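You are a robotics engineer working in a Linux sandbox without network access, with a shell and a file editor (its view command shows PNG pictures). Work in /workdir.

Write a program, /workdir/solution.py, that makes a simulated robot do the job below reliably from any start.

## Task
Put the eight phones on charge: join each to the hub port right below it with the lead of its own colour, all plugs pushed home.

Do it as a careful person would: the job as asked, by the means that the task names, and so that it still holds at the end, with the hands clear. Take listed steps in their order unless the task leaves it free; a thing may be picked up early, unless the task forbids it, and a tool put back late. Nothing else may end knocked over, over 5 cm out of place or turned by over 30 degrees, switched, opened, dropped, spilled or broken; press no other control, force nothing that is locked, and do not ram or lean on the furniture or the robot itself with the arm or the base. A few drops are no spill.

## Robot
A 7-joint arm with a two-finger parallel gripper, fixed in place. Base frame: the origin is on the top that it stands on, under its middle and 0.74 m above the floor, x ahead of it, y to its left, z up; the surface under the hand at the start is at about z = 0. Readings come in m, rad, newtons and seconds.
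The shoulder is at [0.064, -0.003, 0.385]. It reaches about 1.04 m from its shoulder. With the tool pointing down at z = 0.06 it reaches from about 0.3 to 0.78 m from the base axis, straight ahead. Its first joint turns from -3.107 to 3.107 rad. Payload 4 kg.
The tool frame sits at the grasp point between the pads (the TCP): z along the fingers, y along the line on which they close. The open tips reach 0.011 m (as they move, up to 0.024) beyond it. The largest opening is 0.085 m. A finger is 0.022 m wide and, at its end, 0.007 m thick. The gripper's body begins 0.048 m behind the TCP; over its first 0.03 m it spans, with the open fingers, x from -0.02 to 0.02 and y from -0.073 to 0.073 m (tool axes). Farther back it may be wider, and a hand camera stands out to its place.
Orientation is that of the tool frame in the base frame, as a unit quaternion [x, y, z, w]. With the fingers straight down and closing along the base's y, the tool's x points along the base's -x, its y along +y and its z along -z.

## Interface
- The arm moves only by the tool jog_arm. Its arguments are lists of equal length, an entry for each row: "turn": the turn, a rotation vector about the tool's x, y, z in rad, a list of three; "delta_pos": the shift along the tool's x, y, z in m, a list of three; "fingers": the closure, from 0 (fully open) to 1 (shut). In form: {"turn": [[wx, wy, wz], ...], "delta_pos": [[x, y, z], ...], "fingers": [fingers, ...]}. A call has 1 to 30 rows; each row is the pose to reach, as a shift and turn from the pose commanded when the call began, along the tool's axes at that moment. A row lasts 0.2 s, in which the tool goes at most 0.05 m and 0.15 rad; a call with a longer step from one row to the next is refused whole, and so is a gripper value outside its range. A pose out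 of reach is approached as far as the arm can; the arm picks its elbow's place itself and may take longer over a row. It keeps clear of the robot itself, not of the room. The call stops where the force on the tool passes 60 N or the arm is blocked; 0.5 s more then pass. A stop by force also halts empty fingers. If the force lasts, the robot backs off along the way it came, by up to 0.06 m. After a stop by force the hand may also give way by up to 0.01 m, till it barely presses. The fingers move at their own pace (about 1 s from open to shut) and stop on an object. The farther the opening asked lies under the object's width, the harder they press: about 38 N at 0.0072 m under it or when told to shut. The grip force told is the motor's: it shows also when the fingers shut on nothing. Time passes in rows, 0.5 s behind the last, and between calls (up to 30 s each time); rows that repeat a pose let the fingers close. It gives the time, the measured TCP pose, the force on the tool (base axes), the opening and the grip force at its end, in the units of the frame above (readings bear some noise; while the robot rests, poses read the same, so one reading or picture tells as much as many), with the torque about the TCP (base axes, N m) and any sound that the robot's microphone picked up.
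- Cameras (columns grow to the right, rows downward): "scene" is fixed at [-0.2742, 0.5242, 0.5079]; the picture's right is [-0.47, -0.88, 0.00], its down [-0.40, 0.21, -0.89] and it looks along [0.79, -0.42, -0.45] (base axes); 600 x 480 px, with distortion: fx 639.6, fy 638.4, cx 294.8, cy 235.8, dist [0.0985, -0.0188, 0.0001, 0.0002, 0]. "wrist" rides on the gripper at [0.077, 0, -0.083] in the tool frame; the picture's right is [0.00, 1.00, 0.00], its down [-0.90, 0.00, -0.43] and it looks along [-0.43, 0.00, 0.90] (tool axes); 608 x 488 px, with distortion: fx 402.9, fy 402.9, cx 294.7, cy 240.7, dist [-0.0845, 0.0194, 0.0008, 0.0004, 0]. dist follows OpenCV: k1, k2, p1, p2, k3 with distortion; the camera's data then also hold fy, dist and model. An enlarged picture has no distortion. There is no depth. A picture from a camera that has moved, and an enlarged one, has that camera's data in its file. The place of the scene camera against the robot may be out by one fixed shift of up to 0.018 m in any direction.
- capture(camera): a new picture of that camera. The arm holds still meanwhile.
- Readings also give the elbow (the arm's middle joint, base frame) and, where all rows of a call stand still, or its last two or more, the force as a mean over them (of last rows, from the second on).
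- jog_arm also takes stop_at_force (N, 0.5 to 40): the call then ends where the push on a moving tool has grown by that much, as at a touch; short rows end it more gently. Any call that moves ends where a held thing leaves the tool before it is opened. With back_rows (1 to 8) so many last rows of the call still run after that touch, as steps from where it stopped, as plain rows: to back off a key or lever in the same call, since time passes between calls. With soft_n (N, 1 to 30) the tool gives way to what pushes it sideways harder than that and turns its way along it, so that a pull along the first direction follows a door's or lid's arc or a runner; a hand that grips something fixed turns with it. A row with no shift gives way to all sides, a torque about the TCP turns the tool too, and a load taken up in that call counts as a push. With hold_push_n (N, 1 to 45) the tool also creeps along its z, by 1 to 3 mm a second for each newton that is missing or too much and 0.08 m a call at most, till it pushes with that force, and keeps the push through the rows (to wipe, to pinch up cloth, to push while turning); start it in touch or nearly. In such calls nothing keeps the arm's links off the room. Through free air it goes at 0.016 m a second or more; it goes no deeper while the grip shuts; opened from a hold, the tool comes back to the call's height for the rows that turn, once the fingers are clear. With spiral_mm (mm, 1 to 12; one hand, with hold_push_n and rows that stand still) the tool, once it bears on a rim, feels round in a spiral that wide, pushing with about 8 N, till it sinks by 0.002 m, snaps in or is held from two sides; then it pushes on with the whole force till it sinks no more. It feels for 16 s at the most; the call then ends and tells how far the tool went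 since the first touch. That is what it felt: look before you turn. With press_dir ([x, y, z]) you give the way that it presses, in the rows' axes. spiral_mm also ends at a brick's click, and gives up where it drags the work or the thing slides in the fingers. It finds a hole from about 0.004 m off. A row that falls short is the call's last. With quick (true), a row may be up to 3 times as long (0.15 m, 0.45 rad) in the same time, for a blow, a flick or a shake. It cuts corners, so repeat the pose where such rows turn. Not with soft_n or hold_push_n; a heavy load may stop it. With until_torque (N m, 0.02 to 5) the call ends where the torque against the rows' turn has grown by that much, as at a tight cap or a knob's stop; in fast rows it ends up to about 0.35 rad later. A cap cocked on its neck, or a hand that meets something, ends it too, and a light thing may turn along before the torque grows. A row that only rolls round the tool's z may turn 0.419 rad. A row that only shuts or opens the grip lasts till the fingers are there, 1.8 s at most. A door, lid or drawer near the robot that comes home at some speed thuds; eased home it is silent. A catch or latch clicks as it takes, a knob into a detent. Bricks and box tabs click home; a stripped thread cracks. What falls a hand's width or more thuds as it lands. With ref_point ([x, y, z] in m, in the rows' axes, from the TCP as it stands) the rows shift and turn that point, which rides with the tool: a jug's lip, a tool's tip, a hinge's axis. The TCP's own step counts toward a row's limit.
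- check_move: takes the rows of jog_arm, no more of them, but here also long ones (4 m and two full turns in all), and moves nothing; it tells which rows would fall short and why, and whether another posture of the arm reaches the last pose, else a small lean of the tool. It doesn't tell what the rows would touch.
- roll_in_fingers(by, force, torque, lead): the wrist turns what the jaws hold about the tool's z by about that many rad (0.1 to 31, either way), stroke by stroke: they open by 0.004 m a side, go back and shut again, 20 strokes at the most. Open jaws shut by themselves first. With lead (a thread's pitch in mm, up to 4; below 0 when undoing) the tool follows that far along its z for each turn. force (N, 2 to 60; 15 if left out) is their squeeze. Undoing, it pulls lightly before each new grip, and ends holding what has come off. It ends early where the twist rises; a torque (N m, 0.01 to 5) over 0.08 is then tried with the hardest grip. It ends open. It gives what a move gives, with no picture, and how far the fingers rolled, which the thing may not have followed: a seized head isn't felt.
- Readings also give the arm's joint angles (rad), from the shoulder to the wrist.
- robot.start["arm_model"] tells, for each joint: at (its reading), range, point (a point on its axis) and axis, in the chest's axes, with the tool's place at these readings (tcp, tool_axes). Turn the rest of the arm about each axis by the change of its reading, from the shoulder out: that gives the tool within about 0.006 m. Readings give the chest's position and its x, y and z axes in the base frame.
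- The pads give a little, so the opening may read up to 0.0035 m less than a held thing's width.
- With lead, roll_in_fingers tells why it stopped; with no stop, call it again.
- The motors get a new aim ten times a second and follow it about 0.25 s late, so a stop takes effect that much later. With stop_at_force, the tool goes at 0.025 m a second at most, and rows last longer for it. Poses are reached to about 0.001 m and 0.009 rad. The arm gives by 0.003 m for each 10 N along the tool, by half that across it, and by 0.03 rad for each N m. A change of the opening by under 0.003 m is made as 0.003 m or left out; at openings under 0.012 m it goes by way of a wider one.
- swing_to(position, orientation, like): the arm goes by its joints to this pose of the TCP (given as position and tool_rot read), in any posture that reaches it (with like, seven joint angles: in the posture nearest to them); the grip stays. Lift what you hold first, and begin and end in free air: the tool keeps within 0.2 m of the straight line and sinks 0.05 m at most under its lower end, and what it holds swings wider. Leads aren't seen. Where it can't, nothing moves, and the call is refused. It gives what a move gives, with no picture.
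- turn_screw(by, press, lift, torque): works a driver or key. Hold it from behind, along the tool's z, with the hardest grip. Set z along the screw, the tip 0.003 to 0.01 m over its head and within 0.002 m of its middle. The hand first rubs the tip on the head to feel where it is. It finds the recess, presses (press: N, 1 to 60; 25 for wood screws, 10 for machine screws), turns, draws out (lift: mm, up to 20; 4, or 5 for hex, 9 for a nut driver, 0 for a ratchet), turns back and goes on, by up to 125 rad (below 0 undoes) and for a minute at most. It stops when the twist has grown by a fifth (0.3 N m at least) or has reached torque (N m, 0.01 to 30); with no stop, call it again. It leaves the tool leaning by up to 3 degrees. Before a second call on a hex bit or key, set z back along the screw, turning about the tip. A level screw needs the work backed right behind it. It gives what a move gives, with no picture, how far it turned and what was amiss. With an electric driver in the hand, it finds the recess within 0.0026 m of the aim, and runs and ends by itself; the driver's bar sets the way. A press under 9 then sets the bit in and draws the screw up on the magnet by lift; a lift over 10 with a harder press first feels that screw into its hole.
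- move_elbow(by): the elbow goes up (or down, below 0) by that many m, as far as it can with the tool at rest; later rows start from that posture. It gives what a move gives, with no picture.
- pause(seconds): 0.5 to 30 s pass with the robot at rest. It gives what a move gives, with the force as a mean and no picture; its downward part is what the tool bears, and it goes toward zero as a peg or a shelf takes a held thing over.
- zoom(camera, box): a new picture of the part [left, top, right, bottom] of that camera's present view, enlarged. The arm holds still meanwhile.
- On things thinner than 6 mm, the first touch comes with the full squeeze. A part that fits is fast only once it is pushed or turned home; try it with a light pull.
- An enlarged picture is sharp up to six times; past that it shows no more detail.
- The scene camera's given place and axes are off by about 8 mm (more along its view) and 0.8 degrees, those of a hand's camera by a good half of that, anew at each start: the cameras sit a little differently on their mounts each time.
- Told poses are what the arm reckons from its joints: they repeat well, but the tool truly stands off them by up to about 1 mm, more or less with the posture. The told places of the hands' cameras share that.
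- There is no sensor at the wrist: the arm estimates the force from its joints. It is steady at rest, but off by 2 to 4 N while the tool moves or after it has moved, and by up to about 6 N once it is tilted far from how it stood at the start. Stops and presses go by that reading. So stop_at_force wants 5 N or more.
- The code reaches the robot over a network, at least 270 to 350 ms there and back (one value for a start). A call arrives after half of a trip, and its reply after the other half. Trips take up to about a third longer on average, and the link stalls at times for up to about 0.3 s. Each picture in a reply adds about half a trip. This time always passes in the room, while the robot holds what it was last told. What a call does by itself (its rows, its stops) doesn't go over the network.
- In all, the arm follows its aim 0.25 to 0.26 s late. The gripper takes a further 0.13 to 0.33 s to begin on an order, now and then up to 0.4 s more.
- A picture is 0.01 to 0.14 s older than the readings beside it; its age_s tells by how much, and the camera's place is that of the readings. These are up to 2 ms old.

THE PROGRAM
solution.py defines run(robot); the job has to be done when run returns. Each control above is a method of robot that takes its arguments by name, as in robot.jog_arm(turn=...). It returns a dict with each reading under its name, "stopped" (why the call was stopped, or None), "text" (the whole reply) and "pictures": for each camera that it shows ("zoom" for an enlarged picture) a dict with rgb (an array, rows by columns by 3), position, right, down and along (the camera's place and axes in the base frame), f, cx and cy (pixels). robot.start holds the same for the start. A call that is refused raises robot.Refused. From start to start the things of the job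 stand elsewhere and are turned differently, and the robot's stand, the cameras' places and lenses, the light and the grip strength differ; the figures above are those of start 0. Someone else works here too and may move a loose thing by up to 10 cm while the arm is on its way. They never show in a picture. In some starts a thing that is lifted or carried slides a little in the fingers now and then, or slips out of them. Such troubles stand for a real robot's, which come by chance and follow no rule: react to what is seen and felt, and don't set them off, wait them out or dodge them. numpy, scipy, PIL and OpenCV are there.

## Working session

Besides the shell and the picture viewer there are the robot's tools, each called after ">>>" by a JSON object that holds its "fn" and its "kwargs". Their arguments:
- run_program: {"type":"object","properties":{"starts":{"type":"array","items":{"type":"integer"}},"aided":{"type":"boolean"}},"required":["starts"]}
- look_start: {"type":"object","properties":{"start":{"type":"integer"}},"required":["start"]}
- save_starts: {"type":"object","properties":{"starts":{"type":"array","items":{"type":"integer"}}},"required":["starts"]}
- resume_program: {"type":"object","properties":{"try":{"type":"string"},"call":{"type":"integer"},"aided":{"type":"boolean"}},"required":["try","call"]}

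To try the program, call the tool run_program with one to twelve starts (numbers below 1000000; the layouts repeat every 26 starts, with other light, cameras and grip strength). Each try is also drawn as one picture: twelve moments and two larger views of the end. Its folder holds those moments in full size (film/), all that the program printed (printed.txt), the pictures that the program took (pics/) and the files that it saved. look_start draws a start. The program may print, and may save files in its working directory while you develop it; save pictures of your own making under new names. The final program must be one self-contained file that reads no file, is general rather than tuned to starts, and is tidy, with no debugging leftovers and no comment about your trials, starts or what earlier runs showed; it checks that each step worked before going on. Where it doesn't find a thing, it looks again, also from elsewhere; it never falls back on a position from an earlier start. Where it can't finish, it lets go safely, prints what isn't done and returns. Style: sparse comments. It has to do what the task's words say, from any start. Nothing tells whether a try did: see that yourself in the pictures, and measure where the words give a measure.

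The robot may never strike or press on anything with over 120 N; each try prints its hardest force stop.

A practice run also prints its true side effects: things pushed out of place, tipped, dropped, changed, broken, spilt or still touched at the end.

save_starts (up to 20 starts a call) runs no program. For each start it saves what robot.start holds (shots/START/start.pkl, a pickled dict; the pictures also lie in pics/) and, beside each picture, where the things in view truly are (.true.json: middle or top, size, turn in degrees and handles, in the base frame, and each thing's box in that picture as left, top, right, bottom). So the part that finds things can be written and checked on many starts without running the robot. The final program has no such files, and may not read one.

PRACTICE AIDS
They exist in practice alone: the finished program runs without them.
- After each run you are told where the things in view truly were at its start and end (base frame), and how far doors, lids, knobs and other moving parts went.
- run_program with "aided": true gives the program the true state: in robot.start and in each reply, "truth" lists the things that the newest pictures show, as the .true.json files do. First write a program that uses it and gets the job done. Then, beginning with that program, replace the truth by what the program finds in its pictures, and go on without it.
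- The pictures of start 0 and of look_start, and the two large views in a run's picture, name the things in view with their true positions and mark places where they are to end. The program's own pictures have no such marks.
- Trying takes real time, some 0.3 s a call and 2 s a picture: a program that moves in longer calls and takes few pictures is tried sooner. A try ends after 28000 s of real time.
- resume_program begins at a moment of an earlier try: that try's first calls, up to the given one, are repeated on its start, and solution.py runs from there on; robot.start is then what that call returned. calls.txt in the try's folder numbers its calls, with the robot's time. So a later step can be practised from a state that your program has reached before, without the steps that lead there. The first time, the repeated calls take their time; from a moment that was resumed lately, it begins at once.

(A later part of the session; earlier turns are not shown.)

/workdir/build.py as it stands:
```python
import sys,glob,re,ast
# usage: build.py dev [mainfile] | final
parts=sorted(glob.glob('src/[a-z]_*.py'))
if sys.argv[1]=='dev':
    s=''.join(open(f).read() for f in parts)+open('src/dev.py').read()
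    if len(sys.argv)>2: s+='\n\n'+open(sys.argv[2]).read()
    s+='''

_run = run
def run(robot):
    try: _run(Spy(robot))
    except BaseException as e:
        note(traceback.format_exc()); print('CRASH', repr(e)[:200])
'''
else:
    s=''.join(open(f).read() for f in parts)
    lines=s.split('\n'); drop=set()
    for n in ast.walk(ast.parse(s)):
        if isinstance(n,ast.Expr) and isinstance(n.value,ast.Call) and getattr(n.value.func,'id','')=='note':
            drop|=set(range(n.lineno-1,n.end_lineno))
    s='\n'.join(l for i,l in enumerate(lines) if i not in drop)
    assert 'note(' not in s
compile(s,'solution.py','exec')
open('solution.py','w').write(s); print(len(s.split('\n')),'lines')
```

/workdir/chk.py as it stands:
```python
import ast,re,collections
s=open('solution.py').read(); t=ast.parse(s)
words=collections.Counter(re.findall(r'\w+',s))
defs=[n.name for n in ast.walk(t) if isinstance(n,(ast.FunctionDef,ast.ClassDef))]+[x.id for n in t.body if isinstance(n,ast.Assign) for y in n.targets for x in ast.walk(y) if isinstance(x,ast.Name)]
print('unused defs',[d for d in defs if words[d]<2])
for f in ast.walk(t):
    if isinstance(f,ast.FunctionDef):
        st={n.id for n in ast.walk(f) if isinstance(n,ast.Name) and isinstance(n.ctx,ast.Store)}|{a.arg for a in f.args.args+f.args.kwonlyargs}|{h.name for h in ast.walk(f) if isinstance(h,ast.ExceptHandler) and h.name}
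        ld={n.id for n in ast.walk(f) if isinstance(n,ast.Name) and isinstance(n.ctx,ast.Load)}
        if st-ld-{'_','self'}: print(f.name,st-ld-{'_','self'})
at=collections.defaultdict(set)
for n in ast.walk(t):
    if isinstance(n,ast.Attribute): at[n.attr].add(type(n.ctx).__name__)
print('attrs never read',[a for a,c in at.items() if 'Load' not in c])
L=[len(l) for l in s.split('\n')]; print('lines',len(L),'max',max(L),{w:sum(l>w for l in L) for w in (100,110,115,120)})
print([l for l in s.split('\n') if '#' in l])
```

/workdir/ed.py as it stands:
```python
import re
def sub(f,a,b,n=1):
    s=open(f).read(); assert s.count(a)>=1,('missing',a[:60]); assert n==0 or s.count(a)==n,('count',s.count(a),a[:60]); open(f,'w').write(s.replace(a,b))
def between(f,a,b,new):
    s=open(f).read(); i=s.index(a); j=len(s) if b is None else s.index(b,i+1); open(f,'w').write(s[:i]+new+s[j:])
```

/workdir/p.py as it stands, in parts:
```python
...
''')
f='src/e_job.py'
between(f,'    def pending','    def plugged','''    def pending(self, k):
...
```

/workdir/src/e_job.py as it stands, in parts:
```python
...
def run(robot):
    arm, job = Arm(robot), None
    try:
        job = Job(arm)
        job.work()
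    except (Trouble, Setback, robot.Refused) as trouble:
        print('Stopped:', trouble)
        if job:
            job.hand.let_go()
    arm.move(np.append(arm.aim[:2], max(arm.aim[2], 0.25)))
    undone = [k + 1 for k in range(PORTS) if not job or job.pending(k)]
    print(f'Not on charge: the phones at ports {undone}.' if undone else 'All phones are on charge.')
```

```bash
cd /workdir && cat src/c_leads.py
```

```text
# Finding plugs and cables

Kind = namedtuple('Kind', 'name width height nose nose_width nose_height opening')
WIDE = Kind('wide', 0.016, 0.008, 0.0085, 0.012, 0.0045, HUB_OPENING)
SMALL = Kind('small', 0.012, 0.007, 0.006, 0.0082, 0.003, PHONE_OPENING)
CORD = Kind('cable', 0.004, 0.004, 0.0, 0.0, 0.0, None)
Plug = namedtuple('Plug', 'kind centre yaw pitch colour score', defaults=(0.0, 0.0, None, 0.0))
Lead = namedtuple('Lead', 'plugs cable points radii shown support')
BODY = 0.0215
CABLE = 0.216
CABLE_STEP = 0.004
FLUSH, NEARLY_FLUSH = 0.0006, 0.0011


def heading(yaw):
    return np.stack([-np.sin(yaw), np.cos(yaw), np.zeros_like(yaw)], -1)


def leftward(yaw):
    return heading(yaw + np.pi / 2)


def tail(plug):
    return plug.centre - (BODY / 2 + 0.006) * heading(plug.yaw)


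def mouth(plug):
    return plug.centre + BODY / 2 * heading(plug.yaw)


def floor_at(point):
    return HUB_TOP if point[1] > 0 else 0.0


def curl(cable):
    """How far a cable turns to the left along its length."""
    steps = np.diff(cable, axis=0)
    return wrap(np.diff(np.arctan2(steps[:, 1], steps[:, 0]))).sum()


def untwisted(cable):
    """Either way round a closed loop fits the picture: take the way that leads curl."""
    gaps = np.linalg.norm(cable[:, None] - cable, axis=2) + np.tri(len(cable), k=10)
    start, end = np.unravel_index(gaps.argmin(), gaps.shape)
    loop = cable[start:end + 1]
    if gaps.min() < 0.01 and curl(loop) < 0:
        return np.vstack([cable[:start], loop[::-1], cable[end + 1:]])
    return cable


def best_of(plugs):
    return max(plugs.values(), key=lambda plug: plug.score)


def shade_distance(image, colour, darkest, lightest):
    """Distance of each pixel from the colour, seen in any light between two factors."""
    factor = np.clip((image * colour).sum(-1) / ((colour * colour).sum(-1) + 1), darkest, lightest)
    return np.linalg.norm(image - factor[..., None] * colour, axis=-1)


class Palette:
    """The phones' colours, each in every strength of light and sheen."""

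    def __init__(self, colours):
        colours = self.colours = np.array(colours) * [0.96, 1.0, 1.08]
        light = colours[colours.min(1).argmax()]
        self.table = np.zeros((PORTS, 64, 64, 64), np.float32)
        gain, sheen = np.mgrid[0.8:3.0:150j, 0:1:40j].reshape(2, -1, 1)
        for k, colour in enumerate(colours):
            shades = np.minimum(gain * colour + sheen * np.minimum(0.3 * gain, 0.6) * light, 255)
            shades = shades[shades.min(1) < 256 * (colour.min() / light.min()) ** 0.25]
            elsewhere = np.ones((64, 64, 64), bool)
            elsewhere[tuple((shades // 4).astype(int).T)] = False
            self.table[k] = 4 * ndimage.distance_transform_edt(elsewhere)

    def gap(self, image, k=slice(None)):
        red, green, blue = np.moveaxis(np.asarray(image).astype(int) // 4, -1, 0)
        return self.table[k, red, green, blue]

    def top_gaps(self, colour):
        """The gaps for a plug's top, which gets more light than the phones' sides."""
        too_dark = 1.2 * np.linalg.norm(self.colours, axis=1) - np.linalg.norm(colour)
        return self.gap(colour) + 0.5 * np.maximum(too_dark, 0)

    def likeness(self, image, k, ground):
        """Near 1 where a pixel has the k-th colour rather than that of the ground."""
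        unmixed = np.clip(image + 0.3 * (image - ground), 0, 255)
        gap = np.minimum(self.gap(image, k), self.gap(unmixed, k) + 2) + 4
        contrast = shade_distance(image, ground, 0.55, 1.1)
        return contrast ** 3 / (contrast ** 3 + (1.5 * gap) ** 3 + 20 ** 3) / (1 + (gap / 30) ** 4)


def plug_templates(kind, yaws, lean, offsets):
    """Weights for the top's own colour and for that colour in shade, at each yaw.

    The offsets lie in the plane of the plug's top; lean is how far its foot appears shifted.
    """
    cos, sin = np.cos(yaws, dtype=np.float32)[:, None], np.sin(yaws, dtype=np.float32)[:, None]
    u, v = (cos * offsets[0] + sin * offsets[1]), (cos * offsets[1] - sin * offsets[0])
    lean = lean.astype(np.float32) / 2
    du, dv = (cos * lean[0] + sin * lean[1]), (cos * lean[1] - sin * lean[0])
    half, end = kind.width / 2, BODY / 2
    off_top = np.maximum(np.abs(u) - half, np.abs(v) - end)
    across, along = np.abs(u - du), v - dv
    off_body = np.maximum(across - half - np.abs(du), np.abs(along) - end - np.abs(dv))
    off_nose = np.maximum(across - kind.nose_width / 2, np.abs(along - end - kind.nose / 2) - kind.nose / 2)
    off_tail = np.maximum(across - 0.002, np.abs(along + end + 0.007) - 0.007)

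    def within(distance):
        return np.clip(0.5 - distance / 0.001, 0, 1)

    def share(weight):
        return weight / (weight.sum(1, keepdims=True) + 1e-6)

    nose = within(off_nose + 0.0005) * within(0.0005 - off_top)
    boot = within(off_tail + 0.0005) * within(-off_body)
    around = (within(np.minimum(off_body - 0.003, off_tail - 0.005)) * within(-off_body)
              * within(0.001 - off_nose) * within(0.0015 - off_tail))
    beyond = within(np.maximum(across - 0.003, np.abs(along - end - kind.nose - 0.003) - 0.002))
    return (0.45 * share(within(off_top)) - 0.2 * share(nose),
            0.35 * share(within(off_body)) + 0.2 * share(boot) - 0.8 * share(around) - 0.1 * share(beyond))


def fit_plugs(view, palette, seed, floor):
    """The best fit of each kind of plug to the patch of even colour at the seed."""
    res, half, reach = 0.001, 28, 7
    yaws = np.arange(-np.pi, np.pi, np.pi / 24)
    size, top = 2 * (half + reach) + 1, np.array([seed[0], seed[1], floor + 0.0075])
    patch = view.sample(grid(top - (half + reach) * res * (X + Y), res * X, res * Y, size, size))
    core = slice(half + reach - 2, half + reach + 3)
    colour = np.median(patch[core, core], (0, 1))
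    ground = np.median(patch[::2, ::2], (0, 1))
    gaps = palette.top_gaps(colour)
    if gaps.min() > 25:
        return {}
    shaded = palette.likeness(patch, gaps.argmin(), ground)
    own = shaded / (1 + (shade_distance(patch, colour, 0.88, 1.12) / (12 + 0.06 * colour.max())) ** 4)
    if shaded[core, core].mean() < 0.35:
        return {}
    windows = [np.lib.stride_tricks.sliding_window_view(layer, (2 * half + 1,) * 2)
               .reshape((2 * reach + 1) ** 2, -1).astype(np.float32) for layer in (own, shaded)]
    offsets = (np.indices((2 * half + 1,) * 2).reshape(2, -1)[::-1] - half).astype(np.float32) * res
    sight = top - view.origin
    fits = {}
    for kind in (WIDE, SMALL):
        weights = plug_templates(kind, yaws, sight * kind.height / sight[2], offsets)
        score = (windows[0] @ weights[0].T + windows[1] @ weights[1].T) / shaded[core, core].mean()
        place, turn = np.unravel_index(score.argmax(), score.shape)
        shift = (np.array(divmod(place, 2 * reach + 1)) - reach)[::-1] * res
        centre = np.append(top[:2] + shift, floor + kind.height / 2)
        plug = fit_outline(view, Plug(kind, centre, float(yaws[turn]), colour=colour))
        fits[kind] = plug._replace(score=(plug.score + float(score.max())) / 2)
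    return fits


def plug_edges(kind, eye):
    """Points on a plug's outline as seen from the eye, and their outward directions; plug axes."""
    half, end, top = kind.width / 2 - 0.0003, BODY / 2, kind.height / 2
    nose, tip, thin = kind.nose_width / 2, end + kind.nose, kind.height / 4
    rear = top if eye[1] > -end else -top
    edges = [([0.0015 - half, end, top if eye[1] < end else thin], X, kind.width - 0.003, Y, 6),
             ([0.0015 - nose, tip, thin if eye[1] < tip else -thin], X, kind.nose_width - 0.003, Y, 4)]
    for side in (-1, 1):
        level = 1 if side * eye[0] < half else -1
        edges += [([side * half, 0.002 - end, level * top], Y, BODY - 0.004, side * X, 8),
                  ([side * nose, end + 0.003, level * thin], Y, kind.nose - 0.0045, side * X, 3),
                  ([side * 0.0038, 0.0008 - end, rear], side * X, half - 0.005, -Y, 2),
                  ([side * 0.002, -end - 0.009, 0], Y, 0.004, side * X, 2)]
    return np.array([[start + t * along, outward] for start, along, length, outward, count in edges
                     for t in np.linspace(0, length, count)]).transpose(1, 0, 2)


def edge_profiles(view, points, outward, steps):
    """How sharply the colour changes along each outward line, against the sharpest change nearby."""
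    lines = view.sample(points[:, None] + steps[:, None] * outward[:, None])
    slope = np.linalg.norm(ndimage.gaussian_filter1d(lines, 2, axis=1, order=1, mode='nearest'), axis=2)
    return slope / (ndimage.maximum_filter1d(slope, 17, axis=1) + 1.5)


def fit_outline(view, plug):
    """Move a plug in its own plane until its outline lies on the picture's edges."""
    steps = np.linspace(-0.006, 0.006, 49)
    for reach, swing in ((0.003, 0.15), (0.001, 0.04)):
        axes = turn_z(plug.yaw)
        points, outward = plug_edges(plug.kind, (view.origin - plug.centre) @ axes)
        profiles = edge_profiles(view, plug.centre + points @ axes.T, outward @ axes.T, steps)
        moves = np.mgrid[-1:1:13j, -1:1:13j, -1:1:11j].reshape(3, -1).T * [reach, reach, swing]
        shifts = moves @ [outward[:, 0], outward[:, 1], np.cross(points, outward)[:, 2]]
        where = np.stack(np.broadcast_arrays((shifts - steps[0]) / 0.00025, np.arange(len(points))), -1)
        score = read(profiles, where).mean(1)
        move = moves[score.argmax()]
        plug = plug._replace(centre=plug.centre + axes[:, :2] @ move[:2], yaw=float(wrap(plug.yaw + move[2])))
    return plug._replace(score=float(score.max()))


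class TableMap:
    """The table or the hub from above, pieced together from the views with least glare and slant."""

    RES = 0.001

    def __init__(self, views, palette, low=(-0.16, -0.5), high=(0.64, 0.0)):
        self.views, self.palette, self.low = views, palette, np.array(low)
        self.floor = floor_at(self.low + high)
        columns, rows = np.round((np.array(high) - low) / self.RES).astype(int)
        coarse = grid([*(self.low + 1.5 * self.RES), self.floor + 0.003], 4 * self.RES * X, 4 * self.RES * Y,
                      columns // 4, rows // 4)
        size = (4 * (columns // 4), 4 * (rows // 4))
        self.rgb = np.zeros((size[1], size[0], 3), np.float32)
        self.ground = self.rgb.copy()
        self.source = np.full(size[::-1], -1)
        least = np.full(size[::-1], 50.0)
        for i, view in enumerate(views):
            rgb = read(view.rgb, cv2.resize(view.project(coarse), size))
            small = cv2.resize(rgb, coarse.shape[1::-1], interpolation=cv2.INTER_AREA)
            ground = cv2.medianBlur(small.astype(np.uint8), 15).astype(np.float32)
            clear = view.clear(coarse).astype(np.uint8)
            sight = coarse - view.origin
            slant = np.linalg.norm(sight, axis=-1) ** 2 / view.origin[2]
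            glare = np.log(cv2.GaussianBlur(small.min(2), (0, 0), 4, sigmaY=2.5) + 20)
            border = np.maximum(1 - cv2.distanceTransform(clear, cv2.DIST_L2, 3) / 7, 0)
            cost = cv2.resize(np.log(slant) + 3 * glare + 2 * border + 100 * (1.0 - clear), size)
            better = cost < least
            least[better], self.source[better] = cost[better], i
            self.rgb[better], self.ground[better] = rgb[better], cv2.resize(ground, size)[better]
        self.seen = self.source >= 0
        red = self.ground[..., 0]
        self.wood = (red > self.ground.max(2) - 3) & (red > 0.45 * np.median(red[self.seen]))
        self.off_wood = ndimage.distance_transform_edt(~self.wood).astype(np.float32) * self.RES
        self.bare = np.float32(self.off_wood < 0.015)

    def pixels(self, points):
        return (np.asarray(points)[..., :2] - self.low) / self.RES

    def likeness(self, k):
        likeness = self.palette.likeness(self.rgb, k, self.ground)
        return cv2.GaussianBlur(likeness, (0, 0), 1.0) * (0.25 + 0.75 * self.bare)

    def candidates(self):
        mean = cv2.blur(self.rgb, (8, 8))
        spread = np.sqrt(np.maximum(cv2.blur(self.rgb ** 2, (8, 8)) - mean ** 2, 0).sum(2))
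        contrast = shade_distance(mean, self.ground, 0.7, 1.15)
        strength = cv2.GaussianBlur(contrast / (spread + 6), (0, 0), 1.5) * self.seen
        seeds = np.argwhere((strength == cv2.dilate(strength, np.ones((11, 11)))) & (strength > 0.9)
                            & (contrast > 15))
        fits = [fit_plugs(self.views[self.source[row, column]], self.palette,
                          self.low + self.RES * np.array([column, row]), self.floor)
                for row, column in sorted(seeds, key=lambda seed: -strength[tuple(seed)])[:120]]
        found = []
        for fit in sorted(filter(None, fits), key=lambda fit: -best_of(fit).score):
            if all(np.linalg.norm(best_of(fit).centre - best_of(other).centre) > 0.011 for other in found):
                found.append(fit)
        return found

    def leads(self, colours):
        """The plugs and the cable of each of these colours, as far as they show."""
        fits = self.candidates()
        slots = [(k, kind) for k in range(PORTS) for kind in (WIDE, SMALL)]
        merit = np.zeros((len(slots), len(fits) + len(slots)))
        for j, fit in enumerate(fits):
            gaps = self.palette.top_gaps(fit[WIDE].colour)
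            least = 0.72 - 0.2 * read(self.bare, self.pixels([fit[WIDE].centre]))[0]
            merit[:, j] = [fit[kind].score - least - 0.005 * gaps[k] - 0.015 * (gaps[k] - gaps.min())
                           for k, kind in slots]
        chosen = {slots[i]: fits[j][slots[i][1]]
                  for i, j in zip(*linear_sum_assignment(merit, maximize=True)) if merit[i, j] > 0}
        leads = {}
        for k in colours:
            likeness = self.likeness(k)
            plugs = [plug for (j, _), plug in chosen.items() if j == k]
            traces = [self.trace(likeness, plugs)] if plugs else []
            if not traces or len(traces[0].plugs) < 2:
                merits = merit[2 * k:2 * k + 2, :len(fits)].max(0)
                ends = [best_of(fits[j]) for j in np.argsort(-merits)[:4] if merits[j] > -0.3]
                traces += [self.trace(likeness, [end._replace(yaw=wrap(end.yaw + turn))])
                           for end in ends for turn in (0, np.pi)]
            lead = max(traces, key=lambda trace: trace.support, default=None)
            if lead and (len(lead.plugs) == 2 or lead.support > 0.2):
                leads[k] = lead
        return leads

    def overlap(self, plug):
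        """How far a finger beside the plug would come down among the other things on the table."""
        fingers = plug.centre + np.outer([-1, 1], (plug.kind.width / 2 + 0.011) * leftward(plug.yaw))
        return read(self.off_wood, self.pixels(np.minimum(fingers, [np.inf, -0.04, 0]))).max()

    def trace(self, likeness, plugs):
        """Follow the cable from the better plug; a doubtful plug that it does not reach is dropped."""
        ridges = cv2.morphologyEx(likeness, cv2.MORPH_TOPHAT, np.ones((9, 9)))
        ridges[[0, -1]] = ridges[:, [0, -1]] = 0
        first, *others = sorted(plugs, key=lambda plug: -plug.score)
        turns = np.linspace(-0.42, 0.42, 13)
        paths = (tail(first) + np.outer(np.linspace(-0.002, 0.002, 5), leftward(first.yaw)))[:, None]
        yaw, gain = np.full(5, first.yaw + np.pi), np.zeros(5)

        def overshoot(points, left):
            return sum(np.clip(np.linalg.norm(points - tail(other), axis=-1) - left, 0, 0.03)
                       for other in others)

        for left in np.arange(CABLE - CABLE_STEP, -1e-6, -CABLE_STEP):
            yaws = yaw[:, None] + turns
            ahead = paths[:, -1:] + CABLE_STEP * heading(yaws)
            gains = (gain[:, None] + read(ridges, self.pixels(ahead)) - 2.5 * turns ** 2).ravel()
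            ahead = ahead.reshape(-1, 3)
            order = np.argsort(120 * overshoot(ahead, left) - gains)[:2500]
            cells = np.round(ahead[order] / 0.002) @ [1e6, 1e3, 0] + np.round(yaws.ravel()[order] / 0.2)
            keep = order[np.sort(np.unique(cells, return_index=True)[1])[:500]]
            paths = np.concatenate([paths[keep // len(turns)], ahead[keep, None]], 1)
            yaw, gain = yaws.ravel()[keep], gains[keep]
        cable = paths[np.argmax(gain - 400 * overshoot(paths[:, -1], 0))]
        plugs = [first] + [plug for plug in others if plug.score > 0.66 or overshoot(cable[-1], 0) < 0.02]
        cable = untwisted(cable if first.kind is WIDE else cable[::-1])
        bodies = [plug.centre + np.outer(np.arange(-3, 5) * 0.004, heading(plug.yaw)) for plug in plugs]
        points = np.vstack([cable] + bodies)
        radii = np.repeat([0.002] + [plug.kind.width / 2 for plug in plugs], [len(cable)] + [8] * len(plugs))
        shown = read(likeness, self.pixels(points))
        shown /= np.median(shown[:len(cable)]) + 0.05
        shown[len(cable):].reshape(-1, 8)[:, -2:] = 1
        support = np.sqrt(read(ridges, self.pixels(cable))).mean() ** 2
        plugs = {plug.kind: plug for plug in plugs}
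        return Lead(plugs, cable, points[:, :2], radii, np.minimum(shown, 1), support)


def find_plug(view, palette, k, kind, near, radius):
    """The plug of the k-th colour and of that kind that lies near a place, or None."""
    found = []
    for fit in TableMap([view], palette, near[:2] - radius - 0.04, near[:2] + radius + 0.04).candidates():
        plug, gaps = fit[kind], palette.top_gaps(fit[kind].colour)
        distance = np.linalg.norm((plug.centre - near)[:2])
        on_floor = plug.centre[1] > 0 if floor_at(near) else plug.centre[1] < -0.012
        if distance < radius and on_floor and gaps[k] < gaps.min() + 6 and plug.score > 0.56:
            found.append(plug._replace(score=2 * plug.score - best_of(fit).score - distance / 2))
    return max(found, key=lambda plug: plug.score, default=None)


def find_shift(view, palette, k, lead):
    """How far a cable now lies from its trace, or None if it is no longer about there."""
    points = lead.cable[view.clear(lead.cable) & (lead.shown[:len(lead.cable)] > 0.4)] * [1, 1, 0] + 0.002 * Z
    if len(points) < 10:
        return None
    shifts = grid([-0.006, -0.006, 0], 0.001 * X, 0.001 * Y, 13, 13).reshape(-1, 3)
    colours = view.sample(points + shifts[:, None])
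    score = palette.likeness(colours, k, np.median(colours, (0, 1))).mean(1)
    note('shift', score.max(), np.median(score))
    return shifts[score.argmax()] if score.max() > np.median(score) + 0.15 else None


# Measuring a plug in enlarged pictures

def plug_axes(plug):
    return Rotation.from_euler('ZX', [plug.yaw, -plug.pitch]).as_matrix()


def silhouette(kind, eye):
    """Points on a plug's silhouette, their outward directions, and which are not on the metal nose."""
    edges = [([0, -BODY / 2 - back, 0], Y, side * X, 0.0024, True)
             for side in (-1, 1) for back in (0.004, 0.0055, 0.007)]
    for middle, size, radius, painted in (
            (np.zeros(3), [kind.width, BODY, kind.height], 0.0012, True),
            ((BODY + kind.nose) / 2 * Y, [kind.nose_width, kind.nose, kind.nose_height], 0.0, False)):
        half = np.array(size) / 2
        for signs in np.array(list(np.ndindex(3, 3, 3))) - 1:
            if np.abs(signs).sum() == 2 and (signs * (eye - middle) > half).sum() == 1:
                along = 1.0 - np.abs(signs)
                reach = half @ along - 0.001
                edges += [(middle + signs * (half - radius) + t * along, along, signs, radius, painted)
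                          for t in np.linspace(-reach, reach, int(reach / 0.0009) + 1)]
    points, along, side, radius, painted = map(np.array, zip(*edges))
    outward = np.cross(along, eye - points)
    outward *= np.sign((outward * side).sum(1))[:, None] / np.linalg.norm(outward, axis=1)[:, None]
    behind_boot = (np.abs(points[:, 1] + BODY / 2) < 0.002) & (np.abs(points[:, 0]) < 0.004)
    behind_body = np.abs(points[:, 1] - BODY / 2 - 0.0012) < 0.0015
    shown = ~(behind_boot | behind_body)
    return (points + radius[:, None] * outward)[shown], outward[shown], painted[shown]


class Closeup:
    """An enlarged view, for matching the silhouette of a plug of the k-th colour."""

    def __init__(self, view, palette, k):
        rgb = cv2.GaussianBlur(view.rgb.astype(np.float32), (0, 0), 1.2)
        likeness = palette.likeness(rgb, k, np.median(rgb[::8, ::8], (0, 1)))
        self.view, self.layers = view, np.dstack([np.sqrt(rgb), likeness]).astype(np.float32)

    def match(self, kind, centres, axes, blur, with_nose=True):
        """A score for each of many poses that lie close together."""
        view = self.view
        points, outward, painted = silhouette(kind, (view.origin - centres[0]) @ axes[0])
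        at = view.project(centres[:, None] + points @ axes.transpose(0, 2, 1))
        step = view.project(centres[0] + (points + blur * outward) @ axes[0].T) - at[0]
        change = read(self.layers, at - step) - read(self.layers, at + step)
        edge = np.linalg.norm(change[..., :3], axis=2)
        return (edge / (edge + 0.8) + 0.5 * painted * change[..., 3])[:, painted | with_nose].mean(1)


def fit_pose(closeups, plug):
    """Fit the place and attitude of a plug that lies loose, by ever narrower sampling."""
    random, kind, floor = np.random.default_rng(0), plug.kind, floor_at(plug.centre)
    feet = np.array([[0, -BODY / 2, -kind.height / 2], [0, BODY / 2, -kind.height / 2],
                     [0, BODY / 2 + kind.nose, -kind.nose_height / 2]])
    centre, attitude = plug.centre + 0.0005 * Z, plug_axes(plug._replace(pitch=0.08))
    spread = np.diag([0.0015, 0.003, 0.0012, 0.13, 0.06, 0.08])
    for blur in (0.0015, 0.0012, 0.001, 0.0007, 0.0005, 0.0004, 0.0003, 0.0003):
        moves = np.vstack([np.zeros(6), random.standard_normal((round(blur * 1.5e6), 6)) @ spread])
        centres = centre + moves[:, :3] @ attitude.T
        axes = attitude @ Rotation.from_rotvec(moves[:, 3:]).as_matrix()
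        score = np.mean([closeup.match(kind, centres, axes, blur) for closeup in closeups], 0)
        lowest = centres[:, 2] + (axes[:, 2] @ feet.T).min(1) - floor
        best = moves[np.argsort(score - 40 * np.minimum(np.abs(lowest), 0.002))[-len(moves) // 16:]]
        move, spread = best.mean(0), 1.15 * np.linalg.cholesky(np.cov(best.T)).T
        centre, attitude = centre + attitude @ move[:3], attitude @ Rotation.from_rotvec(move[3:]).as_matrix()
    yaw, lift, _ = Rotation.from_matrix(attitude).as_euler('ZXY')
    centre[2] = max(centre[2] - 0.001, floor - (feet @ attitude[2]).min())
    return plug._replace(centre=centre, yaw=float(yaw), pitch=-float(lift), score=float(score.max()))


def drift(view, seated):
    """How far along y a picture of a port is off, by the hub's top edge or the lip under the phones."""
    y, z, sign = (0.001, HUB_TOP, -1) if seated.kind is WIDE else (0.0505, 0.0735, 1)
    strip = view.sample(grid([seated.centre[0] - 0.022, y - 0.0025, z], 0.00025 * Y, 0.002 * X, 21, 23))
    slope = sign * np.median(ndimage.gaussian_filter1d(strip.mean(2), 1, order=1, mode='nearest'), 0)
    return 0.00025 * peak(slope, 1 + slope[1:-1].argmax()) - 0.0025


def standoff(closeup, seated):
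    """How far a plug stands out from its seat in a port, or None if the port is empty."""
    shifts = np.mgrid[-0.002:0.002:17j, 0.002:-0.009:45j, 0:0:1j].reshape(3, -1).T
    score = closeup.match(seated.kind, seated.centre + shifts, np.eye(3)[None], 0.0004, with_nose=False)
    gaping = find_port(closeup.view, mouth(seated), seated.kind.opening, 0.003) is not None
    note('standoff', seated.kind.name, round(float(score.max()), 2), round(float(np.median(score)), 2), shifts[score.argmax()] * 1000, gaping)
    if score.max() < (0.9 if gaping else 0.62 if seated.kind is WIDE else 0.48):
        return None
    distance = drift(closeup.view, seated) - shifts[score.argmax(), 1]
    return distance if score.max() > 0.57 else max(distance, NEARLY_FLUSH)
```

```bash
cd /workdir && python3 - <<'EOF'
from ed import *
sub('src/e_job.py','    except (Trouble, Setback, robot.Refused) as trouble:','    except (Trouble, Setback, ValueError, robot.Refused) as trouble:')
EOF
python3 build.py final && python3 chk.py | head -3 && cp solution.py keep/final054.py && grep -n "traceback\|pickle\|open(\|check(\|picture(" solution.py
```

```text
1644 lines
unused defs ['run']
attrs never read []
lines 1644 max 110 {100: 73, 110: 0, 115: 0, 120: 0}
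```

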